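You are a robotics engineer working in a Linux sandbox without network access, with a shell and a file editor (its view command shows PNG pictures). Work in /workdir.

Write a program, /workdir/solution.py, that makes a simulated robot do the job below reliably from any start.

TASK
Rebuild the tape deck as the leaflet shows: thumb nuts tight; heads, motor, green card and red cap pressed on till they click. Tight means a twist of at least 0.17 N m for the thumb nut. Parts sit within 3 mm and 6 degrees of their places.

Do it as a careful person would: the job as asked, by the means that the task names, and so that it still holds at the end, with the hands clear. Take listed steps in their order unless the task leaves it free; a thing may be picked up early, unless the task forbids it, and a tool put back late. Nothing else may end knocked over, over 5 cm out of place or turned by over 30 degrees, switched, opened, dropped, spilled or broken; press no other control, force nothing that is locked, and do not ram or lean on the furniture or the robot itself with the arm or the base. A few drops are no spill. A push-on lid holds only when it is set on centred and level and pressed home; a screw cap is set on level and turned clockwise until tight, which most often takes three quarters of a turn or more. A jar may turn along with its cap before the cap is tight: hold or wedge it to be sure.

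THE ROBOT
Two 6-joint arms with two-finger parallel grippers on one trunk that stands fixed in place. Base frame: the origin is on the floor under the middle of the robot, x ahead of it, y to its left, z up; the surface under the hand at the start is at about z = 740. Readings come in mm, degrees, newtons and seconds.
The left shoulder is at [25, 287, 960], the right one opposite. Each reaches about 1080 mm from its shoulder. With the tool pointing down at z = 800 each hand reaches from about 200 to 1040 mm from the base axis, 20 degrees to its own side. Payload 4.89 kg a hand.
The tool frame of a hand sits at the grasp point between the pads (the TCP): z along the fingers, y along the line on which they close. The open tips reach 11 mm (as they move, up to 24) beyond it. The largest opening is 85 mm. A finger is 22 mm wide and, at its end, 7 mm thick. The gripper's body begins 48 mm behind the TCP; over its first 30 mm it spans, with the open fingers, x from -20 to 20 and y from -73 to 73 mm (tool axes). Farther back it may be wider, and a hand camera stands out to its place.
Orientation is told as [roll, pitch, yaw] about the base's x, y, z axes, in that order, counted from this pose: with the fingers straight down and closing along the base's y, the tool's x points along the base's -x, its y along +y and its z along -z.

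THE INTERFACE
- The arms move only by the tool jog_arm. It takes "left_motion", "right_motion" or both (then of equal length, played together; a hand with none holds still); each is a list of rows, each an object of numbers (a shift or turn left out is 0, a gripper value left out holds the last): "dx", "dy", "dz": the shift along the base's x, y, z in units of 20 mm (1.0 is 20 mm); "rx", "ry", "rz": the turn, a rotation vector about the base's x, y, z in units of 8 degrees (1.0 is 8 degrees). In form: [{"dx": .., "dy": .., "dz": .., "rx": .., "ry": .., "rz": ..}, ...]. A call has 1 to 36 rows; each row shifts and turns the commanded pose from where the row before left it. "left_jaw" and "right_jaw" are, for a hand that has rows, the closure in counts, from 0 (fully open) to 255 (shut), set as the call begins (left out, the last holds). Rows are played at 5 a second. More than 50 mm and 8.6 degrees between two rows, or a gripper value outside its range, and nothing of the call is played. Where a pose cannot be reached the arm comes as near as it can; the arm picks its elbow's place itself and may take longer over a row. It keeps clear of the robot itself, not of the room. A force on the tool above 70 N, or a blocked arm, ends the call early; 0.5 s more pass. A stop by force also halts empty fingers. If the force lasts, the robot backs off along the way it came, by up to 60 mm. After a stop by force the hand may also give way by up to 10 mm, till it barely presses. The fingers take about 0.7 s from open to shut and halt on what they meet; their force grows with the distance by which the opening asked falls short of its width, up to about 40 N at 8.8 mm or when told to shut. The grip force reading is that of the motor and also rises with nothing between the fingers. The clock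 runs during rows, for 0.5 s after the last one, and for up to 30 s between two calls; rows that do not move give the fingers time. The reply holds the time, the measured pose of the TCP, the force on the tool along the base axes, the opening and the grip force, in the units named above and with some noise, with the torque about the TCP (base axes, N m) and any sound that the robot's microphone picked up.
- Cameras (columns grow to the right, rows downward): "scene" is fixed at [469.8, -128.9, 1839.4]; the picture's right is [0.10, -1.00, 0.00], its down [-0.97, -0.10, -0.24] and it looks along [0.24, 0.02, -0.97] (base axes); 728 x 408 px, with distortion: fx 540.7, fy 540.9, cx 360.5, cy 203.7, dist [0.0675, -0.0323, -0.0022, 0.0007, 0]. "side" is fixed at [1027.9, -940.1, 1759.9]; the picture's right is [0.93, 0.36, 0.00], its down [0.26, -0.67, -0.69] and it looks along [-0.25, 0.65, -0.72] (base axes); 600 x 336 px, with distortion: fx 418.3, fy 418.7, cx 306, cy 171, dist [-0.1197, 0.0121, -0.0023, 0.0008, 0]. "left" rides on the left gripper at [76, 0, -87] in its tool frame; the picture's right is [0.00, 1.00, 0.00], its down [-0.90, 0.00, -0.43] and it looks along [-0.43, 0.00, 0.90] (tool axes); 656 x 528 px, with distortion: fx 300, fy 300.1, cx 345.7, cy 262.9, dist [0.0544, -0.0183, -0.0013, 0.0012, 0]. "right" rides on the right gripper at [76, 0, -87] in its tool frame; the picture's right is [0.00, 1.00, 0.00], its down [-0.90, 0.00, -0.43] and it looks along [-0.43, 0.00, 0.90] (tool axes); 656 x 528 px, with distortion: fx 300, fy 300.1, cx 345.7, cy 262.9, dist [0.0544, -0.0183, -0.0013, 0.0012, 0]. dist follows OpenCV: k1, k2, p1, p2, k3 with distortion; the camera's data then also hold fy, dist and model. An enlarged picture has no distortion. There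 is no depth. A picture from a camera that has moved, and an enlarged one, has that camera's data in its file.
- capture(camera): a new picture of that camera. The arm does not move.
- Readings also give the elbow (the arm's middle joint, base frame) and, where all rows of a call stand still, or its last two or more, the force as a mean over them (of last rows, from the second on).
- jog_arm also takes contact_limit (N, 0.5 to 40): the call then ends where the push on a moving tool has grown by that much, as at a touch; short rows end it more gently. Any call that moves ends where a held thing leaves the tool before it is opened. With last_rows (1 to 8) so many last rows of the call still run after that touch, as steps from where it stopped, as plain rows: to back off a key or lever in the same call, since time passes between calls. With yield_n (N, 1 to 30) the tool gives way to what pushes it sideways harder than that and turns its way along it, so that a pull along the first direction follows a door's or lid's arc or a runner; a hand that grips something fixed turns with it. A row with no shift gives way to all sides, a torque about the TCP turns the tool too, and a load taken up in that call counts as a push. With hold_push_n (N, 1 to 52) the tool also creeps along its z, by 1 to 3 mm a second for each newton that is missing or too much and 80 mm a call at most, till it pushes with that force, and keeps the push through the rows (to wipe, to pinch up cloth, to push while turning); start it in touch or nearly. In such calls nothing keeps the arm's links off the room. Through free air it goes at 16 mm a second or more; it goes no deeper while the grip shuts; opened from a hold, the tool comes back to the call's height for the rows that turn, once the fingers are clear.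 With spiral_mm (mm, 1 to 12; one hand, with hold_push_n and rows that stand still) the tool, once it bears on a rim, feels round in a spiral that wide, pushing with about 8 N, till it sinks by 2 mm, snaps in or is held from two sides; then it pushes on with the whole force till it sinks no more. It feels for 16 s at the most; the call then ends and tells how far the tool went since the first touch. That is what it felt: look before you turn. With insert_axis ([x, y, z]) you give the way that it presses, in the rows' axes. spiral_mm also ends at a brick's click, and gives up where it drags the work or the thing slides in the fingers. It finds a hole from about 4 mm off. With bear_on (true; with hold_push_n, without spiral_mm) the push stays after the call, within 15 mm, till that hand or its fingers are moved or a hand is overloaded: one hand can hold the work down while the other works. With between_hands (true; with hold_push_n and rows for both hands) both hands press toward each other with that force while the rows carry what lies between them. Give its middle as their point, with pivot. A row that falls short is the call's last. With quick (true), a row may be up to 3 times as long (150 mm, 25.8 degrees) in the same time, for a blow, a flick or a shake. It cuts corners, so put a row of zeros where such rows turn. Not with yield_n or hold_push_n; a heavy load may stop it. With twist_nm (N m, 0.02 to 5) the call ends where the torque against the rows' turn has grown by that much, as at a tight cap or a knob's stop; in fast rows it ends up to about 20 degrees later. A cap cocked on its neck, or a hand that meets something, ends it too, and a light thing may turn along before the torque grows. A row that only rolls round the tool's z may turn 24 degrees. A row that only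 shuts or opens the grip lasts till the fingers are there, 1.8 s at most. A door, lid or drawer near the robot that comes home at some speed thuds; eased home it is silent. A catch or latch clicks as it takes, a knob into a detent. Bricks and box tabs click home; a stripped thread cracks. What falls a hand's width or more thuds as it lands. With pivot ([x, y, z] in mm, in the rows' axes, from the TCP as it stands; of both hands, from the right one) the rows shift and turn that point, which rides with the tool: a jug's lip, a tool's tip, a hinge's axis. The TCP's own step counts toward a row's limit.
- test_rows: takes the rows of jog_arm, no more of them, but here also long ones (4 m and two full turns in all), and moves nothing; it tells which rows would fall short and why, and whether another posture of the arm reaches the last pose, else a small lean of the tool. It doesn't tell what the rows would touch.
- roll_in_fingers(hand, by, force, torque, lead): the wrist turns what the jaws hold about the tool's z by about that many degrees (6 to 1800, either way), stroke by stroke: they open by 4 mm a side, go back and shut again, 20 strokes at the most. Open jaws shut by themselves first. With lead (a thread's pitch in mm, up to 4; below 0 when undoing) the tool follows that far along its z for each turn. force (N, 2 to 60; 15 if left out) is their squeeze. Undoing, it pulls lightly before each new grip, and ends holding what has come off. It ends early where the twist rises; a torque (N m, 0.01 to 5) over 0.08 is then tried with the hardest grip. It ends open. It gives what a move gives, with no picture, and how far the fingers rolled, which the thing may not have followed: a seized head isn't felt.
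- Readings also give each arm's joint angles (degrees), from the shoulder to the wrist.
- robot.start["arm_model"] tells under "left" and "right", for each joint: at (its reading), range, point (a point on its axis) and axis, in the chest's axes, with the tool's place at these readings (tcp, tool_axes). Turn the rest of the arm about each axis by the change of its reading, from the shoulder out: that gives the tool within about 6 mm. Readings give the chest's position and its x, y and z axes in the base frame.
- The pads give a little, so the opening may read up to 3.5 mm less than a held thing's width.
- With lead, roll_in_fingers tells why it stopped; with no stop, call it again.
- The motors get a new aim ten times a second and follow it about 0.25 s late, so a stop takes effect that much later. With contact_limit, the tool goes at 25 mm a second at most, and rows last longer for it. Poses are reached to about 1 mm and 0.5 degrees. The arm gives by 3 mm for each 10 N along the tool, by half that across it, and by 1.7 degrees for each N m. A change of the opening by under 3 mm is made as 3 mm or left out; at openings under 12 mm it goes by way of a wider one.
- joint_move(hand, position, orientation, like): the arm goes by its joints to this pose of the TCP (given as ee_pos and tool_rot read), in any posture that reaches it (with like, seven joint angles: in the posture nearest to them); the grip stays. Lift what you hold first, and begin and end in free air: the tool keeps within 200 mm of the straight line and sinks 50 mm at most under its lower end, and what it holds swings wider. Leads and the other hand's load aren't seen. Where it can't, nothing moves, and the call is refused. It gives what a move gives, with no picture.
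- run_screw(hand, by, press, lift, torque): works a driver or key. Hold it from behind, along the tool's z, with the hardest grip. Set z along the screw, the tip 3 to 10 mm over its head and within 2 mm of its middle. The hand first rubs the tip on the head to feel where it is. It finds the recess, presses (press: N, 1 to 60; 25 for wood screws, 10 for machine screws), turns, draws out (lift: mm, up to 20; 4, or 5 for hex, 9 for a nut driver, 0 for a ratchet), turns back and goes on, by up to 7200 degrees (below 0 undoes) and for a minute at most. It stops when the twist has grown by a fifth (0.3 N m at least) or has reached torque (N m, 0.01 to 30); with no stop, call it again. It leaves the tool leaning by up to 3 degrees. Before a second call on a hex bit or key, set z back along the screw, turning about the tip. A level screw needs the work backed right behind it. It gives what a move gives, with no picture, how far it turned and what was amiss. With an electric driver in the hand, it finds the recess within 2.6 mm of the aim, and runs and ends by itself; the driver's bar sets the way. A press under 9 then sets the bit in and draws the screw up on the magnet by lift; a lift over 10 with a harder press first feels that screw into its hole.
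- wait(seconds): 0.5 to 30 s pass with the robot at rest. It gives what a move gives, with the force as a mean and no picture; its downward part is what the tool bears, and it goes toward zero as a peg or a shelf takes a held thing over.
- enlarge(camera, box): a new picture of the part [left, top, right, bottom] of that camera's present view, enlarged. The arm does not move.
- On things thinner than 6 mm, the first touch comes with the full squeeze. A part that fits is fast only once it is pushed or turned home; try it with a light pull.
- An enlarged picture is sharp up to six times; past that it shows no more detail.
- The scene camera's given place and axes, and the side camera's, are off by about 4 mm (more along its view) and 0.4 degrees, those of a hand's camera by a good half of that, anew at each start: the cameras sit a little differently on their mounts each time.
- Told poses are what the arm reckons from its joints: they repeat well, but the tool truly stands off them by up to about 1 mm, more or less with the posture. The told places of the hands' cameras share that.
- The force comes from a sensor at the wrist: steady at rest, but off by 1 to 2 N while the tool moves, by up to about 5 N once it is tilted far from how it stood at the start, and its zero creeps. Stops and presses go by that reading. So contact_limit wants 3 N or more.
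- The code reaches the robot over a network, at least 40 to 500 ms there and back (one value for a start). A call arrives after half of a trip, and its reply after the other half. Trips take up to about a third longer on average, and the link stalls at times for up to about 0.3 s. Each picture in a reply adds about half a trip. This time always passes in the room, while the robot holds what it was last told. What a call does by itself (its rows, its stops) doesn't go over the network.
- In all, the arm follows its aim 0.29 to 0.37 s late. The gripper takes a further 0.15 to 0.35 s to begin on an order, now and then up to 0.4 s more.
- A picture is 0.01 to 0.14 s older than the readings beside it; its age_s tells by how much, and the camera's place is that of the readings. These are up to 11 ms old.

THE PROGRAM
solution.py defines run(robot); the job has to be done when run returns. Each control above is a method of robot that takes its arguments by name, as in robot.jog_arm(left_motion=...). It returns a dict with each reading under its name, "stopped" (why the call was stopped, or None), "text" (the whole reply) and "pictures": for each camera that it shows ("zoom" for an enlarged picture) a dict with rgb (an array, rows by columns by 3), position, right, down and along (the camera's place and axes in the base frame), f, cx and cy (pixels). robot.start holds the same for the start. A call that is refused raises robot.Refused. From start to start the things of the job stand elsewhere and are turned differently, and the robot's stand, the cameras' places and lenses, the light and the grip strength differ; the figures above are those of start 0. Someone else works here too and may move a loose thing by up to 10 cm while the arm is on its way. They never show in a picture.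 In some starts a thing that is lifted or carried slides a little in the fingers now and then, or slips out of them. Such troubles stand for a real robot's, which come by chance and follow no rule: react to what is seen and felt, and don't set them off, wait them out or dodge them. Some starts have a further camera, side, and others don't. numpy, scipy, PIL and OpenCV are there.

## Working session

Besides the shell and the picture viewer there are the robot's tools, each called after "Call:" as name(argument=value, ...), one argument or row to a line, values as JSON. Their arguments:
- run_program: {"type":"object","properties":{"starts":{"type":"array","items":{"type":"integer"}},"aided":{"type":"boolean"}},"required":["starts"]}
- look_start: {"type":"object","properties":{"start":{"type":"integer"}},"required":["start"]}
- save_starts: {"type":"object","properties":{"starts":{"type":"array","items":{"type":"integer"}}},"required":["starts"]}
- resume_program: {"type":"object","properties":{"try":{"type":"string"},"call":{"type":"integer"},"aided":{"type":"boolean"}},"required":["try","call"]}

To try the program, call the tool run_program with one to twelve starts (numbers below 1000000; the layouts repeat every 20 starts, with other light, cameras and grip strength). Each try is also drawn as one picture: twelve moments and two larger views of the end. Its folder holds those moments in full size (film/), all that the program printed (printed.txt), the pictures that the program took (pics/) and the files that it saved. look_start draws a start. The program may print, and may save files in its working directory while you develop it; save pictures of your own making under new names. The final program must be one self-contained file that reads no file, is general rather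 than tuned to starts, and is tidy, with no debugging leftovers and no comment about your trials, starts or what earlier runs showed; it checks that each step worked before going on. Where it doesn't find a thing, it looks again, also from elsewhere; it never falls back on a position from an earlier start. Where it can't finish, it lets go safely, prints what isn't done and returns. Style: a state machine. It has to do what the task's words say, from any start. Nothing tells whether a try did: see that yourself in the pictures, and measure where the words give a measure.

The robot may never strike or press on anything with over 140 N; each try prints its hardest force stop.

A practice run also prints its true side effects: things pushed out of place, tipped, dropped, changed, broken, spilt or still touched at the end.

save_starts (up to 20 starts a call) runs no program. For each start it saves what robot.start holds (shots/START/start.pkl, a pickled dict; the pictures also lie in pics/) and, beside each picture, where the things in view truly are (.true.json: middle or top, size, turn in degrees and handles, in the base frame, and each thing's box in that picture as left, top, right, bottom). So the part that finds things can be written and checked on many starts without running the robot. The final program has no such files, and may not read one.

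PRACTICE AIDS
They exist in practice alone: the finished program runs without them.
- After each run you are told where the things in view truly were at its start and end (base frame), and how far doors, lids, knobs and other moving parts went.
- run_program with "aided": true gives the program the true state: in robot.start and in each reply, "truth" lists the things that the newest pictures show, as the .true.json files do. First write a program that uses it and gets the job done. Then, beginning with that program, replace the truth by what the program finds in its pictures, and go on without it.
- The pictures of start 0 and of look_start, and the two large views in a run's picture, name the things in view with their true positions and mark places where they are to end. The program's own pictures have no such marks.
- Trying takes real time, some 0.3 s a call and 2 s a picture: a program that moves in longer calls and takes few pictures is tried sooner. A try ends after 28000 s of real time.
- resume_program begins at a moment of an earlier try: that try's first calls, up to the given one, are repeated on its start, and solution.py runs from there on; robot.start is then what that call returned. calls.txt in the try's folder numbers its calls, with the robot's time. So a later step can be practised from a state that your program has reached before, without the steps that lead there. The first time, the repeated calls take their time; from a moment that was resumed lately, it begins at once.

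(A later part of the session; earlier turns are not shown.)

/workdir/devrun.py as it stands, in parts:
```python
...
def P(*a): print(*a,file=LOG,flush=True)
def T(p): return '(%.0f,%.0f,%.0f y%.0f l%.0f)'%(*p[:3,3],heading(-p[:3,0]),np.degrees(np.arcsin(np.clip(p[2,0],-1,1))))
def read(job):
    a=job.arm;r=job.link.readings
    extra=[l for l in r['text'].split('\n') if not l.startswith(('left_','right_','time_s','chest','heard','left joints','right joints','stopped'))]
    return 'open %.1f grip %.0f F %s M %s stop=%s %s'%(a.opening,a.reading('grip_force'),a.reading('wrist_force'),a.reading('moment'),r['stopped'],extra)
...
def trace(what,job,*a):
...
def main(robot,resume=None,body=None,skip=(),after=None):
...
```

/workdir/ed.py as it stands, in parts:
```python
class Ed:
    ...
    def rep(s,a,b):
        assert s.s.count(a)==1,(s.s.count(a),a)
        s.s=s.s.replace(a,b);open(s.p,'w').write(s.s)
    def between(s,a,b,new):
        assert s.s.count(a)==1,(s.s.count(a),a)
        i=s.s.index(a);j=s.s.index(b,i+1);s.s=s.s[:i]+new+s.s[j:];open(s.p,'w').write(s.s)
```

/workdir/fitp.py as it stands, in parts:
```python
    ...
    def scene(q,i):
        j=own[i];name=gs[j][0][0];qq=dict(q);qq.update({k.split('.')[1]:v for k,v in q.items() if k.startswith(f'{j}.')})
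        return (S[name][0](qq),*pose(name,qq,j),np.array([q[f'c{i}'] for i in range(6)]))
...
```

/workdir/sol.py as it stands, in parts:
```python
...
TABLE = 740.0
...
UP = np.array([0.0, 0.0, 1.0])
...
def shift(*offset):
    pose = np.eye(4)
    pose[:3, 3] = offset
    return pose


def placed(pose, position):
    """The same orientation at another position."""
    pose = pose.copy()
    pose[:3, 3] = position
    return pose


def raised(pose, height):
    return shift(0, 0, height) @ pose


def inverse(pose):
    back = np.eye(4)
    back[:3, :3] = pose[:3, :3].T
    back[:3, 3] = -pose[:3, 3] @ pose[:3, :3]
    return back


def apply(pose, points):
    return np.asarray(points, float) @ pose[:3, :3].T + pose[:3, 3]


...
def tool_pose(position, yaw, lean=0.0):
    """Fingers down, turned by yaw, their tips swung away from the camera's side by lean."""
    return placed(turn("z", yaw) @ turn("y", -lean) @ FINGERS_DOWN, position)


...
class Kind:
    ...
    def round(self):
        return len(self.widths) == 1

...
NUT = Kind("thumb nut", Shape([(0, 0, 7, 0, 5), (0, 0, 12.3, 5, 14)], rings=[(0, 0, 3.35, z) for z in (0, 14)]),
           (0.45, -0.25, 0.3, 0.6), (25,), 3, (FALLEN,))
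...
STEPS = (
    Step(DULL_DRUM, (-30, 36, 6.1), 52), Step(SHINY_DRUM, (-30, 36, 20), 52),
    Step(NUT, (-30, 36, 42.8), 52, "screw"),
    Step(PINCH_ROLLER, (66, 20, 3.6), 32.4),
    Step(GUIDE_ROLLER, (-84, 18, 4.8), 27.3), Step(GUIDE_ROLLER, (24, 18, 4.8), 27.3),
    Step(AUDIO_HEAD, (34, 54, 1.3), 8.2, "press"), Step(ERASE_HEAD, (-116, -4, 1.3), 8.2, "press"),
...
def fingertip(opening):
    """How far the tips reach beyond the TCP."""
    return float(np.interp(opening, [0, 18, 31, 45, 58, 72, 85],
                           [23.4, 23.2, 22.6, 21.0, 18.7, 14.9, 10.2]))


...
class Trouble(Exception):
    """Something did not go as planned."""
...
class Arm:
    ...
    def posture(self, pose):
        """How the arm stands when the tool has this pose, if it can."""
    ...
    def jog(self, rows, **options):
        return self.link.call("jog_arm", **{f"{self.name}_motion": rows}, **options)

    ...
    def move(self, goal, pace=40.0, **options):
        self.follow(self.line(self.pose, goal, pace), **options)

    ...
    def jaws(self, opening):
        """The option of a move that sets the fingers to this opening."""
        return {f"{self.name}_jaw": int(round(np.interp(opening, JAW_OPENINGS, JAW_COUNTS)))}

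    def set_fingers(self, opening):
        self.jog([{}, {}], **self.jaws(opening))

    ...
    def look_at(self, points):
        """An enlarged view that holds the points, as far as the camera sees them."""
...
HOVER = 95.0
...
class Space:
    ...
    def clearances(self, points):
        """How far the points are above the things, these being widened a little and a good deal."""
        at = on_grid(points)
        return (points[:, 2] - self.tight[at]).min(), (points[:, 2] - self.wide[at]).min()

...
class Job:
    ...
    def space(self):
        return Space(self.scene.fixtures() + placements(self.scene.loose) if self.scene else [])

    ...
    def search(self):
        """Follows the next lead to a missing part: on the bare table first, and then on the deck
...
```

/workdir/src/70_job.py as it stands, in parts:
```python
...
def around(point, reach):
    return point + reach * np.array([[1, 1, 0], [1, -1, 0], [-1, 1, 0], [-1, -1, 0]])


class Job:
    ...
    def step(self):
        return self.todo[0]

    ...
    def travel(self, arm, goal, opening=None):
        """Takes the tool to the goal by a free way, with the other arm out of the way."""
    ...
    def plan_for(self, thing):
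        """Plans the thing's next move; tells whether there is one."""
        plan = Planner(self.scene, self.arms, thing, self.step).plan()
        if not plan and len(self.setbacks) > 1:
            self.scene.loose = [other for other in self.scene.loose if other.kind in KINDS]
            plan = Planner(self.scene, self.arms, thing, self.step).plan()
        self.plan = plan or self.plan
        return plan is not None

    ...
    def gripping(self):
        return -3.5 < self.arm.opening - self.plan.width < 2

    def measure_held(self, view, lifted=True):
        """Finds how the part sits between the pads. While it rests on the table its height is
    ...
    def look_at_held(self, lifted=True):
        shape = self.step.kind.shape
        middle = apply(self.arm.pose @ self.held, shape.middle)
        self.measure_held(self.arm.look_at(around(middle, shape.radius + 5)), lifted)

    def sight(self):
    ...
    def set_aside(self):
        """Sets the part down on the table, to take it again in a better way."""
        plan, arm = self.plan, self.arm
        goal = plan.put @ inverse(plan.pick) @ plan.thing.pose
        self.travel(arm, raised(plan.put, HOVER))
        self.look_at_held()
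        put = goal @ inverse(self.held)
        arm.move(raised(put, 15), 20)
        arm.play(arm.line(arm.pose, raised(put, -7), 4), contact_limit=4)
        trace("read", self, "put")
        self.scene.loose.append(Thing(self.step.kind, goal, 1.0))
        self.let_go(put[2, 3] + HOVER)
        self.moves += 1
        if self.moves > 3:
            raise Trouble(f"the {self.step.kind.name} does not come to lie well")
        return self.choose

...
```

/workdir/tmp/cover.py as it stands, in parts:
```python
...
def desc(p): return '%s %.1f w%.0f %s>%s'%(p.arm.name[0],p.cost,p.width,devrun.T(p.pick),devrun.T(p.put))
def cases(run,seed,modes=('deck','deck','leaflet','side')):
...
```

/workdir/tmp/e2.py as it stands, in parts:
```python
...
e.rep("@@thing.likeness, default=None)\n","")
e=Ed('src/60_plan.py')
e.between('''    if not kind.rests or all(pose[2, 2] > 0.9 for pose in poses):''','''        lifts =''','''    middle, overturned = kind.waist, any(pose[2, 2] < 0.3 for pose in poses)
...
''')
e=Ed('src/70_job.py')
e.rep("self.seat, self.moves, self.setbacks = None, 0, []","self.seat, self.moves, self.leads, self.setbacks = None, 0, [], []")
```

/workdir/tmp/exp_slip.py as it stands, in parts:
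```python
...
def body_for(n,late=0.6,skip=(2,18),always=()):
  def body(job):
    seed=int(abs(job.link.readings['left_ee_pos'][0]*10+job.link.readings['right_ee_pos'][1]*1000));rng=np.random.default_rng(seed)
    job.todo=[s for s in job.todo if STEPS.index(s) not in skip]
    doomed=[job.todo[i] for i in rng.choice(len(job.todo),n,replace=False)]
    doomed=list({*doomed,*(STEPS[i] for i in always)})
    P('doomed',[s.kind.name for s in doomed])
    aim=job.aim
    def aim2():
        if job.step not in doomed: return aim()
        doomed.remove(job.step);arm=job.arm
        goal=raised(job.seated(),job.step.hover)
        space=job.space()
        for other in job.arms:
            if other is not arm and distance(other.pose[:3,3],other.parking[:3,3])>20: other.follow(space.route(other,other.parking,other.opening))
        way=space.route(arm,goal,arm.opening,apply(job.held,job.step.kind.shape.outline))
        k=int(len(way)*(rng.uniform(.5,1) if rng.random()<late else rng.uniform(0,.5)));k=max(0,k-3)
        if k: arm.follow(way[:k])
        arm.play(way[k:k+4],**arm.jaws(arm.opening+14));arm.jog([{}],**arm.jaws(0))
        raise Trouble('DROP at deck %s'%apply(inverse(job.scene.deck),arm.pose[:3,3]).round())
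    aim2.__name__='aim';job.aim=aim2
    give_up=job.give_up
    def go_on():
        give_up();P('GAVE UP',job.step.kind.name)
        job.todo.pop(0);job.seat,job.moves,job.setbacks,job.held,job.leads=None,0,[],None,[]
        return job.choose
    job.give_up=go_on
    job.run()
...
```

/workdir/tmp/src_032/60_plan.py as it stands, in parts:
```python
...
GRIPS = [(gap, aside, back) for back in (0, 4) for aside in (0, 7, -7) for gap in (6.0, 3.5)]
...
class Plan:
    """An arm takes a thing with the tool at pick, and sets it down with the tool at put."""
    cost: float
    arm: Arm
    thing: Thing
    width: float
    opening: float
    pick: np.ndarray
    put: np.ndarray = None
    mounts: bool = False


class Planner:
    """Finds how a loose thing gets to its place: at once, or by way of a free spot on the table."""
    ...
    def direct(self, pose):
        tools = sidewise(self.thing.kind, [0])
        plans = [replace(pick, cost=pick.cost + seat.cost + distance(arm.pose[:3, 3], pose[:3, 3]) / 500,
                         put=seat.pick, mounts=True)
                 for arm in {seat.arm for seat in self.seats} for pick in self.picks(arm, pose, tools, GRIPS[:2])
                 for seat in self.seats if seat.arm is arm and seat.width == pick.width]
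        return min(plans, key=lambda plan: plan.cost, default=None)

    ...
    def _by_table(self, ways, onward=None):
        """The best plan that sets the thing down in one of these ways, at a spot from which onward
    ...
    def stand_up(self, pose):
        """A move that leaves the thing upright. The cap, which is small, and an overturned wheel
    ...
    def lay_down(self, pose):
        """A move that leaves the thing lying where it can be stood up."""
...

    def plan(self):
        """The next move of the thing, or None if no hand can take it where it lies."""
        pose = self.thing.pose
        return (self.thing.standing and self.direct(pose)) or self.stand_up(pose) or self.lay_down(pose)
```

```bash
cd /workdir && ls runs | tr '\n' ' '; echo; grep -h "TROUBLE" runs/*/log.txt | grep -v DROP | sed -e 's/ open .*//' | sort | uniq -c | sort -rn | head -50
```

```text
002_start1 003_start1 004_start19 005_start19 006_start19 007_start19 008_start19 009_start20 009_start21 009_start22 009_start23 009_start24 009_start25 009_start26 009_start27 009_start28 009_start29 010_start28 011_start28 012_start28 013_start28 014_start28 015_start28 016_start28 017_start25 017_start31 018_start25 019_start40 019_start41 019_start42 019_start43 019_start44 019_start46 020_start45 020_start47 020_start48 020_start49 020_start50 020_start51 020_start52 020_start53 021_start51 022_start51 023_start53 024_start53 025_start53 026_start51 027_start54 027_start55 027_start56 027_start57 027_start58 027_start59 027_start60 027_start61 028_start62 028_start63 028_start64 028_start65 028_start66 028_start67 029_start68 029_start69 029_start70 030_start68 030_start69 030_start70 031_start71 031_start72 031_start73 031_start74 031_start75 031_start76 032_start100 032_start101 032_start102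 032_start103 032_start104 032_start105 033_start104 033_start77 033_start78 033_start79 033_start80 034_start104 034_start106 034_start107 034_start108 034_start109 034_start110 034_start111 034_start112 034_start113 034_start114 035_start108 035_start113 035_start114 035_start56 
     54   TROUBLE the thumb nut does not come to lie well
     26   TROUBLE the audio head does not go on
     19   TROUBLE there is no audio head that a hand can take
     13   TROUBLE no hand can take the thumb nut where it lies
     12   TROUBLE there is no thumb nut that a hand can take
      9   TROUBLE there is no guide roller that a hand can take
      8   TROUBLE there is no shiny drum half that a hand can take
      8   TROUBLE the red cap does not go on
      8   TROUBLE the audio head is not where it seemed to be
      7   TROUBLE the thumb nut is not where it seemed to be
      6   TROUBLE there is no bridge bar that a hand can take
      6   TROUBLE the fingers missed the shiny drum half
      6   TROUBLE the fingers missed the dull drum half
      5   TROUBLE the motor does not come to lie well
      5   TROUBLE the left arm was stopped in row 6 (left hand): the held thing left the tool; the commanded pose is now the measured one
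      5   TROUBLE the green card does not come to lie well
      4   TROUBLE the right arm was stopped in row 6 (right hand): the held thing left the tool; the commanded pose is now the measured one
      4   TROUBLE the right arm was stopped in row 5 (right hand): the held thing left the tool; the commanded pose is now the measured one
      4   TROUBLE the left arm was stopped in row 5 (left hand): the held thing left the tool; the commanded pose is now the measured one
      4   TROUBLE the fingers missed the thumb nut
      4   TROUBLE no hand can take the white reel table where it lies
      3   TROUBLE there is no small gear that a hand can take
      3   TROUBLE there is no green card that a hand can take
      3   TROUBLE the shiny drum half does not go on
      3   TROUBLE the large cam gear is not where it was seen
      3   TROUBLE the fingers missed the pinch roller
      3   TROUBLE the fingers missed the guide roller
      3   TROUBLE the bridge bar does not go on
      3   TROUBLE no hand can take the dull drum half where it lies
      2   TROUBLE the white reel table is not where it was seen
      2   TROUBLE the right arm was stopped in row 9 (right hand): the held thing left the tool; the commanded pose is now the measured one
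      2   TROUBLE the right arm was stopped in row 8 (right hand): the held thing left the tool; the commanded pose is now the measured one
      2   TROUBLE the right arm was stopped in row 4 (right hand): the held thing left the tool; the commanded pose is now the measured one
      2   TROUBLE the motor is not where it was seen
      2   TROUBLE the left arm was stopped in row 4 (left hand): the held thing left the tool; the commanded pose is now the measured one
      2   TROUBLE the left arm was stopped in row 20 (left hand): the held thing left the tool; the commanded pose is now the measured one
      2   TROUBLE the large cam gear is not where it seemed to be
      2   TROUBLE the idler gear is not where it was seen
      2   TROUBLE the fingers missed the white reel table
      2   TROUBLE the fingers missed the green card
      2   TROUBLE FLIP at (600,375,875 y-180 l78)
      1 TROUBLE the right arm has no free way
      1   TROUBLE there is no red cap that a hand can take
      1   TROUBLE there is no pinch roller that a hand can take
      1   TROUBLE there is no erase head that a hand can take
      1   TROUBLE there is no black reel table that a hand can take
      1   TROUBLE the white reel table is not where it seemed to be
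      1   TROUBLE the shiny drum half has missed its pin
      1   TROUBLE the right arm was stopped in row 9 (right hand): the force on the tool changed by as much as was asked; the commanded pose now lies on the row's line, as far along as the tool got
      1   TROUBLE the right arm was stopped in row 8 (right hand): the force on the tool changed by as much as was asked; the commanded pose now lies on the row's line, as far along as the tool got
```

```bash
cd /workdir && cat > tmp/slips.py <<'E'
import glob,re,collections
C=collections.Counter();tries=0
for f in sorted(glob.glob('runs/*/log.txt')):
    L=open(f).read().split('\n');st=''
    n=sum(l.startswith('== pick') for l in L)
    if n>10: tries+=1
    for i,l in enumerate(L):
        if l.startswith('=='): st=l
        if 'TROUBLE' in l and ('left the tool' in l or 'slipped' in l):
            print(f.split('/')[1],st[:50],re.search(r'row \d+|slipped',l).group(0))
            C[re.search(r'\[(.*?)\]',st).group(1)]+=1
print(tries,C)
E
python tmp/slips.py
```

```text
019_start40 == pick [audio head] call 183 t=477 real=415 row 6
019_start40 == aim [thumb nut] call 530 t=1278 real=1362 row 9
019_start43 == set_aside [audio head] call 207 t=649 real=546 row 5
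019_start43 == aim [white reel table] call 444 t=1186 real=101 row 10
020_start45 == aim [small gear] call 386 t=914 real=1122 row 7
020_start47 == pick [erase head] call 213 t=559 real=720 row 5
020_start49 == pick [pinch roller] call 115 t=347 real=456 row 5
020_start49 == pick [guide roller] call 164 t=438 real=543 row 6
027_start54 == aim [audio head] call 223 t=572 real=620 row 8
027_start54 == pick [erase head] call 269 t=690 real=750 row 6
027_start54 == set_aside [motor] call 402 t=974 real=1007 row 8
027_start58 == pick [audio head] call 182 t=529 real=589 row 5
027_start60 == pick [bridge bar] call 546 t=1324 real=1408 row 4
028_start62 == pick [dull drum half] call 55 t=96 real=80 row 4
028_start62 == set_aside [audio head] call 247 t=512 real=488 row 5
028_start62 == set_aside [green card] call 609 t=1358 real=133 row 20
028_start62 == set_aside [green card] call 626 t=1423 real=141 row 14
028_start62 == set_aside [motor] call 683 t=1595 real=1605 row 4
028_start64 == set_aside [dull drum half] call 61 t=122 real=9 row 5
028_start64 == pick [large cam gear] call 803 t=1880 real=2014 row 6
028_start66 == pick [guide roller] call 173 t=326 real=285 row 5
028_start66 == pick [guide roller] call 233 t=464 real=396 row 4
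028_start66 == aim [guide roller] call 256 t=520 real=437 row 9
028_start66 == pick [idler gear] call 771 t=1723 real=1871 row 6
029_start69 == pick [dull drum half] call 55 t=102 real=74 row 6
031_start72 == pick [green card] call 354 t=842 real=844 row 6
031_start72 == pick [motor] call 453 t=1157 real=1215 row 6
031_start74 == aim [thumb nut] call 247 t=510 real=424 row 5
034_start110 == pick [thumb nut] call 97 t=167 real=153 row 6
034_start110 == aim [thumb nut] call 119 t=209 real=184 row 10
034_start110 == set_aside [thumb nut] call 136 t=244 real=211 row 20
52 Counter({'audio head': 5, 'thumb nut': 5, 'guide roller': 4, 'motor': 3, 'dull drum half': 3, 'green card': 3, 'erase head': 2, 'white reel table': 1, 'small gear': 1, 'pinch roller': 1, 'bridge bar': 1, 'large cam gear': 1, 'idler gear': 1})
```

```bash
cd /workdir && cat > tmp/tips.py <<'E'
import glob,re,numpy as np
for f in sorted(glob.glob('runs/0[23]*/log.txt')):
    L=open(f).read().split('\n');st='';pl=''
    for i,l in enumerate(L):
        if l.startswith('=='): st=l
        if l.startswith('  plan'): pl=l
        m=re.search(r'held \[.*?\] change \[(.*?)\] support (\S+)',l)
        if m and not st.startswith('== pick'):
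            v=np.array(m.group(1).split(),float)
            if np.linalg.norm(v[3:])>3 or np.linalg.norm(v[:3])>2.5: print(f.split('/')[1],st[3:32],v,m.group(2),pl[7:])
E
python tmp/tips.py
```

```text
020_start50 set_aside [motor] call 343 t= [ 1.79  0.02 -0.92  0.01  6.72  0.01] 0.85 right 5.4 w24 (608,-259,765 y-79 l45) (637,-250,768 y-0 l-45) aside
020_start53 aim [large cam gear] call 413 [ 0.04 -0.01  7.73 -0.    0.59  0.  ] 0.47 left 0.1 w16 (848,377,770 y-30 l-0) (676,-160,796 y-29 l-0) mounts
027_start54 set_aside [motor] call 419 t= [ 1.76  0.04 -0.97  0.01  6.77  0.01] 0.80 right 7.8 w24 (836,-238,765 y-99 l46) (812,-275,768 y0 l-45) aside
027_start55 set_aside [green card] call 3 [ 1.56  0.03 -1.44  0.02  8.31  0.02] 0.70 left 6.4 w40 (624,174,764 y78 l50) (608,110,766 y-30 l-45) aside
027_start56 set_aside [erase head] call 2 [ 4.550e+00  1.000e-02 -1.300e-01 -3.000e-02  1.545e+01 -3.000e-02] 0.51 right 6.3 w16 (429,187,766 y120 l45) (581,100,766 y-0 l-45) aside
027_start58 set_aside [erase head] call 2 [-0.99 -0.05 -1.25  0.   -7.27 -0.  ] 0.82 left 5.2 w16 (546,90,766 y-25 l-45) (591,91,766 y-30 l45) aside
027_start58 set_aside [green card] call 3 [-2.17  0.02  1.41 -0.   -2.07  0.  ] 0.94 left 6.5 w40 (752,178,764 y-118 l-50) (760,192,766 y60 l45) aside
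027_start58 set_aside [green card] call 3 [-1.25  0.05  3.46 -0.   -8.74  0.01] 0.75 left 3.0 w40 (757,186,778 y-120 l-31) (752,175,766 y-0 l25) aside
027_start58 set_aside [green card] call 4 [ 1.83  0.01 -1.03  0.01  7.91  0.01] 0.79 left 7.7 w40 (760,180,764 y32 l49) (731,175,766 y0 l-45) aside
027_start61 set_aside [erase head] call 2 [-0.    0.12  0.24  0.   -9.31 -0.02] 0.82 left 1.7 w25 (803,234,764 y74 l0) (775,250,764 y-0 l-0) aside
028_start64 aim [white reel table] call 6 [-0.14 -0.03  2.56 -0.   -0.89 -0.  ] 0.50 right 0.5 w17 (851,-250,770 y-91 l0) (665,18,796 y19 l-0) mounts
028_start65 aim [audio head] call 342 t=7 [-0.18 -0.01  2.87  0.   -0.89  0.  ] 0.86 right 2.5 w22 (725,-350,773 y-61 l-0) (649,-107,798 y16 l-0) mounts
028_start66 set_aside [red cap] call 440  [-0.5   0.05  0.03 -0.    7.48  0.  ] 0.93 right 6.8 w13 (636,-20,789 y90 l-6) (516,40,761 y120 l65) aside
028_start66 set_aside [motor] call 721 t= [-1.06  0.02  1.1  -0.02 -5.35 -0.02] 0.82 right 5.8 w24 (806,-459,765 y-87 l45) (787,-425,768 y-0 l-45) aside
031_start72 set_aside [guide roller] call [ 1.11  0.05 -0.9   0.03  7.88  0.03] 1.00 right 6.5 w13 (702,-174,765 y-126 l48) (706,-150,766 y0 l-45) aside
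031_start73 set_aside [guide roller] call [ 1.15  0.04 -0.85  0.    7.86  0.  ] 0.98 left 5.9 w13 (738,156,766 y29 l43) (706,150,766 y-0 l-45) aside
031_start74 set_aside [motor] call 725 t= [ 2.05 -0.03 -0.99  0.03  7.56  0.03] 0.85 right 5.1 w24 (800,-287,765 y90 l45) (787,-300,768 y0 l-45) aside
031_start74 aim [large cam gear] call 888 [-0.16  0.    4.84 -0.   -0.94 -0.  ] 0.51 left 2.2 w16 (784,269,770 y-0 l-0) (750,-171,796 y-30 l0) mounts
031_start74 aim [thumb nut] call 1232 t=2 [-0.02 -0.02  6.97  0.    0.03  0.  ] 0.86 right 0.7 w25 (851,-275,766 y-90 l-0) (900,-192,834 y-0 l-0) mounts
031_start76 aim [red cap] call 429 t=1032 [ -2.11  -0.     2.54   0.   -24.77   0.13] 0.64 right 2.2 w13 (612,248,765 y90 l-0) (665,-168,815 y17 l-0) mounts
033_start104 retake [audio head] call 304  [-2.15  1.3   0.04  0.    0.    0.01] 0.35 right 2.1 w22 (772,-247,773 y1 l-0) (777,-75,798 y4 l0) mounts
033_start104 aim [audio head] call 310 t=7 [-1.41 -0.03  9.56  0.   -6.44  0.01] 0.58 right 2.1 w22 (772,-247,773 y1 l-0) (777,-75,798 y4 l0) mounts
033_start104 set_aside [audio head] call 3 [ -5.01   0.    -0.59  -0.   -24.72   0.04] 0.75 right 2.1 w22 (772,-247,773 y1 l-0) (777,-75,798 y4 l0) mounts
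033_start80 set_aside [thumb nut] call 49 [-0.57 -0.09 -0.76  0.01 -7.66 -0.01] 0.89 right 7.1 w25 (781,-238,766 y113 l-18) (782,-238,761 y-60 l65) aside
034_start111 set_aside [motor] call 341 t= [-1.34  0.03  1.68 -0.    3.33  0.  ] 0.96 left 6.7 w24 (708,-170,767 y-121 l-25) (687,-208,763 y-150 l65) aside
034_start111 aim [bridge bar] call 492 t=1 [ 0.39  0.11  5.44  0.    4.67 -0.05] 0.90 right 2.0 w18 (558,-199,765 y89 l0) (862,-21,824 y90 l0) mounts
034_start111 aim [bridge bar] call 508 t=1 [0.14 0.15 3.08 0.   1.73 0.03] 0.87 right 2.0 w18 (559,-199,765 y90 l0) (862,-20,824 y91 l0) mounts
```

```bash
cd /workdir && cp -r src tmp/src_035 && cat ed.py && cat > tmp/e1.py <<'E'
import sys;sys.path.insert(0,'/workdir')
from ed import Ed
e=Ed('src/60_plan.py')
e.rep('''    mounts: bool = False
''','''    mounts: bool = False
    askew: bool = False     # whether the pads meet the thing so that it may turn between them
''')
e.rep('''    def plan(self):
        """The next move of the thing, or None if no hand can take it where it lies."""
        pose = self.thing.pose
        return (self.thing.standing and self.direct(pose)) or self.stand_up(pose) or self.lay_down(pose)
''','''    def fetch_out(self, pose):
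        """A move that takes a hemmed-in thing to where it has room, however the pads meet it."""
        kind, picks = self.thing.kind, []
        outline, middle = apply(pose, kind.shape.outline), self.thing.middle
        for arm, yaw, lean in product(self.arms, range(0, 360, 15), (0, -20, 20, -40, 40)):
            tool = tool_pose((*middle[:2], outline[:, 2].min() + 2), yaw, lean)
            across = apply(inverse(tool), outline)[:, 1]
            width = np.ptp(across)
            tool = raised(tool, 11 * abs(tool[2, 0])) @ shift(0, across.min() + width / 2, -fingertip(width))
            for gap, aside, back in GRIPS if width < 70 and arm.posture(tool) else ():
                pick = tool @ shift(aside, 0, -back)
                cost = self.space.cost(arm, pick, width + 2 * gap) + abs(aside) / 2 + back + abs(lean) / 20 + width / 4
                if cost < np.inf:
                    picks.append(Plan(cost, arm, self.thing, width, width + 2 * gap, pick, askew=True))
                    break
        picks = sorted(picks, key=lambda pick: pick.cost)[:10]
        return self._by_table([(pick, inverse(pick.pick) @ pose, pose) for pick in picks])

    def plan(self):
        """The next move of the thing, or None if no hand can take it where it lies."""
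        pose = self.thing.pose
        return (self.thing.standing and self.direct(pose)) or self.stand_up(pose) or self.lay_down(pose)
''')
E
python tmp/e1.py; sh build.sh; cat > tmp/cover2.py <<'E'
import sys;sys.path[:0]=['/workdir','/workdir/tmp']
from cover import *
n=bad=bad2=0
for j,st,mode,q in cases(sys.argv[1],int(sys.argv[2])):
    t0=time.time();pl=Planner(j.scene,j.arms,q,st);p=pl.plan();n+=1
    if p is None:
        bad+=1;p=pl.fetch_out(q.pose);bad2+=p is None
        print('  ',st.kind.name,mode,apply(inverse(j.scene.deck),q.middle).round(),q.pose[:3,2].round(1),desc(p) if p else 'NONE','%.0fs'%(time.time()-t0),flush=True)
print(sys.argv[1],'no plan',bad,'still',bad2,'of',n)
E
(python tmp/cover2.py 034_start106 1 > tmp/c1.txt 2>&1 & python tmp/cover2.py 034_start107 2 > tmp/c2.txt 2>&1; wait); cat tmp/c1.txt tmp/c2.txt
```

```text
class Ed:
    def __init__(s,p): s.p='/workdir/'+p;s.s=open(s.p).read()
    def rep(s,a,b):
        assert s.s.count(a)==1,(s.s.count(a),a)
        s.s=s.s.replace(a,b);open(s.p,'w').write(s.s)
    def between(s,a,b,new):
        assert s.s.count(a)==1,(s.s.count(a),a)
        i=s.s.index(a);j=s.s.index(b,i+1);s.s=s.s[:i]+new+s.s[j:];open(s.p,'w').write(s.s)
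   thumb nut side [-149.  -36.  -12.] [0.9 0.4 0. ] NONE 10s
   guide roller leaflet [ 59. 177. -18.] [0.6 0.8 0. ] NONE 10s
   guide roller side [  63. -109.  -17.] [ 0.7 -0.7  0. ] NONE 11s
   guide roller side [-81. 109. -18.] [0.6 0.8 0. ] NONE 7s
   erase head leaflet [ 88. 178. -12.] [ 0. -0. -1.] NONE 8s
   red cap leaflet [-208.  183.  -18.] [ 0.5 -0.9  0. ] NONE 9s
   red cap side [  8. 103. -18.] [-1.  -0.1  0. ] NONE 5s
   black reel table leaflet [-75. 171. -11.] [ 0.4 -0.6 -0.7] NONE 10s
   small gear leaflet [-14. 176. -15.] [-0.1  0.9 -0.5] NONE 12s
   thumb nut leaflet [ 20. 181. -12.] [-1.   0.2  0. ] NONE 7s
034_start106 no plan 10 still 10 of 72
   pinch roller leaflet [187.  18. -15.] [-0.4  0.9  0. ] NONE 10s
   motor deck [-56.  -2.  12.] [-1.   0.3  0. ] NONE 11s
   idler gear deck [  7. -14.  11.] [ 0.7 -0.  -0.7] NONE 11s
   large cam gear deck [-51. -24.  11.] [ 0.4 -0.3 -0.8] NONE 10s
   thumb nut side [149. -90. -17.] [-0.  0. -1.] NONE 14s
034_start107 no plan 5 still 5 of 72
```

```bash
cd /workdir && cat > tmp/cover3.py <<'E'
import sys;sys.path[:0]=['/workdir','/workdir/tmp']
from cover import *
for j,st,mode,q in cases('034_start106',1):
    if st.kind is NUT and mode=='side':
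        pl=Planner(j.scene,j.arms,q,st)
        orig=pl._by_table
        def bt(ways,onward=None):
            print(len(ways),[(round(w[0].cost,1),devrun.T(w[0].pick)) for w in ways]);return orig(ways,onward)
        pl._by_table=bt
        print(pl.fetch_out(q.pose));print(q.pose);break
E
python tmp/cover3.py
```

```text
10 [(np.float64(7.3), '(655,133,765 y90 l-0)'), (np.float64(7.4), '(655,133,765 y-90 l-0)'), (np.float64(7.5), '(655,133,765 y90 l-0)'), (np.float64(7.5), '(655,133,765 y-90 l-0)'), (np.float64(8.4), '(655,141,767 y-90 l-20)'), (np.float64(8.4), '(655,141,767 y90 l20)'), (np.float64(8.9), '(655,141,767 y90 l20)'), (np.float64(9.2), '(655,141,767 y-90 l-20)'), (np.float64(9.4), '(655,148,767 y90 l40)'), (np.float64(9.4), '(655,148,767 y-90 l-40)')]
None
[[ -0.39  -0.     0.92 647.24]
 [  0.92  -0.     0.39 130.07]
 [  0.     1.     0.   752.3 ]
 [  0.     0.     0.     1.  ]]
```

```bash
cd /workdir && python - <<'E'
from ed import Ed
e=Ed('src/60_plan.py')
e.rep('''inverse(pick.pick) @ pose, pose) for pick in picks])''','''inverse(pick.pick) @ pose, placed(pose, 0)) for pick in picks])''')
E
sh build.sh; (python tmp/cover2.py 034_start106 1 > tmp/c1.txt 2>&1 & python tmp/cover2.py 034_start107 2 > tmp/c2.txt 2>&1; wait); cat tmp/c1.txt tmp/c2.txt
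```

```text
   thumb nut side [-149.  -36.  -12.] [0.9 0.4 0. ] r 8.5 w20 (655,133,765 y90 l-0)>(526,49,765 y30 l-0) 2s
   guide roller leaflet [ 59. 177. -18.] [0.6 0.8 0. ] r 10.7 w24 (861,-73,767 y-0 l-20)>(771,193,767 y60 l-20) 1s
   guide roller side [  63. -109.  -17.] [ 0.7 -0.7  0. ] r 9.1 w24 (582,-80,765 y-0 l-0)>(525,50,765 y30 l-0) 2s
   guide roller side [-81. 109. -18.] [0.6 0.8 0. ] l 12.6 w24 (806,66,767 y-0 l20)>(783,200,767 y0 l20) 2s
   erase head leaflet [ 88. 178. -12.] [ 0. -0. -1.] r 10.5 w21 (863,-102,765 y-0 l-0)>(718,-225,765 y0 l-0) 1s
   red cap leaflet [-208.  183.  -18.] [ 0.5 -0.9  0. ] l 10.5 w15 (865,194,765 y-0 l-0)>(794,172,765 y30 l-0) 1s
   red cap side [  8. 103. -18.] [-1.  -0.1  0. ] r 10.3 w14 (801,-23,765 y-0 l-0)>(732,-225,765 y0 l-0) 1s
   black reel table leaflet [-75. 171. -11.] [ 0.4 -0.6 -0.7] l 12.1 w41 (860,66,763 y-0 l-0)>(775,205,763 y-0 l-0) 1s
   small gear leaflet [-14. 176. -15.] [-0.1  0.9 -0.5] r 11.3 w23 (867,-1,765 y-0 l-0)>(725,-227,765 y0 l-0) 1s
   thumb nut leaflet [ 20. 181. -12.] [-1.   0.2  0. ] r 14.8 w26 (865,-33,765 y-0 l-0)>(669,197,765 y30 l-0) 1s
034_start106 no plan 10 still 0 of 72
   pinch roller leaflet [187.  18. -15.] [-0.4  0.9  0. ] l 10.9 w27 (890,39,767 y-0 l-20)>(792,200,767 y-0 l-20) 1s
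   motor deck [-56.  -2.  12.] [-1.   0.3  0. ] l 15.5 w34 (654,14,788 y-105 l-0)>(807,198,764 y-15 l-0) 2s
   idler gear deck [  7. -14.  11.] [ 0.7 -0.  -0.7] l 8.8 w31 (714,9,789 y-90 l-0)>(698,-153,765 y-30 l-0) 2s
   large cam gear deck [-51. -24.  11.] [ 0.4 -0.3 -0.8] r 14.3 w48 (658,5,789 y90 l20)>(757,-147,765 y-0 l20) 2s
   thumb nut side [149. -90. -17.] [-0.  0. -1.] r 7.7 w25 (860,-69,765 y-15 l-0)>(850,-150,765 y15 l-0) 2s
034_start107 no plan 5 still 0 of 72
```

```bash
cd /workdir && python - <<'E'
from ed import Ed
e=Ed('src/60_plan.py')
e.between('''    def fetch_out(self, pose):''','''    def plan(self):''','''    def fetch_out(self, pose):
        """A move that takes a hemmed-in thing to where it has room, however the pads meet it."""
        kind, picks = self.thing.kind, []
        outline = apply(pose, kind.shape.outline)
        for arm, yaw, lean in product(self.arms, range(0, 360, 15), (0, -20, 20, -40, 40)):
            tool = tool_pose((*self.thing.middle[:2], outline[:, 2].min() + 1.5), yaw, lean)
            across = apply(inverse(tool), outline)[:, 1]
            width = np.ptp(across)
            tool = raised(tool, 11 * abs(tool[2, 0])) @ shift(0, across.min() + width / 2, -fingertip(0))
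            for gap, aside, back in GRIPS if width < 70 and arm.posture(tool) else ():
                pick, openings = tool @ shift(aside, 0, -back), np.linspace(width + 2 * gap, min(kind.widths), 4)
                cost = max(self.space.cost(arm, pick, opening) for opening in openings)
                if cost < np.inf:
                    cost += 6 - gap + abs(aside) / 2 + back + abs(lean) / 20 + width / 4
                    picks.append(Plan(cost, arm, self.thing, width, openings[0], pick, askew=True))
                    break
        picks = sorted(picks, key=lambda pick: pick.cost)[:10]
        return self._by_table([(pick, inverse(pick.pick) @ pose, placed(pose, 0)) for pick in picks])

''')
e=Ed('src/70_job.py')
e.rep('''            plan = Planner(self.scene, self.arms, thing, self.step).plan()
        self.plan''','''            planner = Planner(self.scene, self.arms, thing, self.step)
            plan = planner.plan() or planner.fetch_out(thing.pose)
        self.plan''')
e.rep('''        return -3.5 < self.arm.opening - self.plan.width < 2
''','''        return self.arm.opening > 4 if self.plan.askew else -3.5 < self.arm.opening - self.plan.width < 2
''')
e.rep('''        self.measure_held(self.arm.look_at(around(middle, shape.radius + 5)), lifted)
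''','''        if not self.plan.askew:
            self.measure_held(self.arm.look_at(around(middle, shape.radius + 5)), lifted)
''')
e.rep('''        put = goal @ inverse(self.held)
        arm.move(raised(put, 15), 20)
''','''        put = goal @ inverse(self.held)
        room = self.space().room(arm, put, arm.opening)
        if not room or room[1] < -2:        # it has tipped too far to be set straight
            put = plan.put
        arm.move(raised(put, 15), 20)
''')
E
sh build.sh; (python tmp/cover2.py 034_start106 1 > tmp/c1.txt 2>&1 & python tmp/cover2.py 034_start107 2 > tmp/c2.txt 2>&1; wait); cat tmp/c1.txt tmp/c2.txt
```

```text
   thumb nut side [-149.  -36.  -12.] [0.9 0.4 0. ] r 8.5 w20 (655,133,765 y90 l-0)>(526,49,765 y30 l-0) 5s
   guide roller leaflet [ 59. 177. -18.] [0.6 0.8 0. ] r 10.7 w24 (861,-73,767 y-0 l-20)>(771,193,767 y60 l-20) 2s
   guide roller side [  63. -109.  -17.] [ 0.7 -0.7  0. ] r 9.1 w24 (582,-80,765 y-0 l-0)>(525,50,765 y30 l-0) 5s
   guide roller side [-81. 109. -18.] [0.6 0.8 0. ] l 12.6 w24 (806,66,767 y-0 l20)>(783,200,767 y0 l20) 4s
   erase head leaflet [ 88. 178. -12.] [ 0. -0. -1.] r 10.5 w21 (863,-102,765 y-0 l-0)>(718,-225,765 y0 l-0) 2s
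   red cap leaflet [-208.  183.  -18.] [ 0.5 -0.9  0. ] l 10.5 w15 (865,194,765 y-0 l-0)>(794,172,765 y30 l-0) 2s
   red cap side [  8. 103. -18.] [-1.  -0.1  0. ] r 10.3 w14 (801,-23,765 y-0 l-0)>(732,-225,765 y0 l-0) 4s
   black reel table leaflet [-75. 171. -11.] [ 0.4 -0.6 -0.7] l 12.1 w41 (860,66,765 y-0 l-0)>(775,205,765 y-0 l-0) 3s
   small gear leaflet [-14. 176. -15.] [-0.1  0.9 -0.5] r 11.3 w23 (867,-1,765 y-0 l-0)>(725,-227,765 y0 l-0) 3s
   thumb nut leaflet [ 20. 181. -12.] [-1.   0.2  0. ] r 14.8 w26 (865,-33,765 y-0 l-0)>(669,197,765 y30 l-0) 3s
034_start106 no plan 10 still 0 of 72
   pinch roller leaflet [187.  18. -15.] [-0.4  0.9  0. ] l 10.9 w27 (890,39,767 y-0 l-20)>(792,200,767 y-0 l-20) 2s
   motor deck [-56.  -2.  12.] [-1.   0.3  0. ] l 16.1 w36 (656,13,789 y-90 l-0)>(807,201,765 y-0 l-0) 5s
   idler gear deck [  7. -14.  11.] [ 0.7 -0.  -0.7] l 8.8 w31 (714,9,789 y-90 l-0)>(698,-153,765 y-30 l-0) 4s
   large cam gear deck [-51. -24.  11.] [ 0.4 -0.3 -0.8] r 17.8 w46 (660,8,795 y75 l20)>(758,-145,771 y15 l20) 5s
   thumb nut side [149. -90. -17.] [-0.  0. -1.] r 9.7 w25 (860,-69,765 y-0 l-0)>(850,-150,765 y-0 l-0) 3s
034_start107 no plan 5 still 0 of 72
```

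```bash
cd /workdir && python - <<'E'
from ed import Ed
e=Ed('src/70_job.py')
e.rep('''        if not room or room[1] < -2:        # it has tipped too far to be set straight
''','''        if not room or room[1] < -2:        # it has tipped too far to be set straight
            trace("TIPPED", self, room and room[1])
''')
E
sh build.sh
cat > tmp/exp_wall.py <<'E'
import devrun,sol
from devrun import *
def body_for(n,keep):
  def body(job):
    seed=int(abs(job.link.readings['left_ee_pos'][0]*10+job.link.readings['right_ee_pos'][1]*1000));rng=np.random.default_rng(seed)
    job.todo=[s for s in job.todo if STEPS.index(s) in keep]
    doomed=[job.todo[i] for i in rng.choice(len(job.todo),n,replace=False)]
    P('doomed',[s.kind.name for s in doomed])
    aim=job.aim;force=[None];plan0=Planner.plan;fo=Planner.fetch_out
    def plan(self):
        if force[0] is self.step and self.thing.kind in job.fallen: return None
        return plan0(self)
    def fetch(self,pose):
        p=fo(self,pose);P('  FETCH',p is not None,pose[:3,2],self.thing.middle.round());force[0]=None;return p
    Planner.plan=plan;Planner.fetch_out=fetch
    def aim2():
        if job.step not in doomed: return aim()
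        doomed.remove(job.step);arm=job.arm;sc=job.scene;k=job.step.kind;space=job.space()
        for tr in range(3000):
            if rng.random()<.4: a,b=apply(sc.leaflet,(0,rng.uniform(-200,200),0)),-sc.leaflet[:3,0]
            else:
                i=rng.integers(4);u=rng.uniform(-1,1);a=apply(sc.deck,[(135,95*u,0),(-135,95*u,0),(135*u,95,0),(135*u,-95,0)][i]);b=[sc.deck[:3,0],-sc.deck[:3,0],sc.deck[:3,1],-sc.deck[:3,1]][i]
            tool=tool_pose((0,0,0),rng.uniform(0,360),rng.choice([-1,1])*rng.uniform(50,65))
            o=apply(tool@job.held,k.shape.outline)
            if tool[:3,2]@b>-.2: continue
            d=np.array([*a[:2],TABLE+rng.uniform(6,14)])-np.array([*o.mean(0)[:2],o[:,2].min()]);d+=b*(rng.uniform(5,12)-((o+d-a)@b).min())
            tool=shift(*d)@tool
            if space.cost(arm,tool,arm.opening+14)<1.9 and space.clearances(apply(tool@job.held,k.shape.outline))[0]>2: break
        else: return aim()
        job.travel(arm,raised(tool,HOVER));arm.move(tool,20);arm.set_fingers(arm.opening+14);arm.move(raised(tool,HOVER),20);arm.jog([{}],**arm.jaws(0))
        force[0]=job.step
        raise Trouble('DROP at deck %s'%apply(inverse(job.scene.deck),tool[:3,3]).round())
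    aim2.__name__='aim';job.aim=aim2
    give_up=job.give_up
    def go_on():
        give_up();P('GAVE UP',job.step.kind.name)
        job.todo.pop(0);job.seat,job.moves,job.setbacks,job.held,job.leads=None,0,[],None,[]
        return job.choose
    job.give_up=go_on
    job.run()
  return body
E
cat > solution.py <<'E'
import sys; sys.path[:0]=['/workdir','/workdir/tmp']
import devrun,exp_wall
def run(robot): devrun.main(robot,body=exp_wall.body_for(5,(3,4,6,7,8,9,10,12,14)))
E
```

```text
(no output)
```

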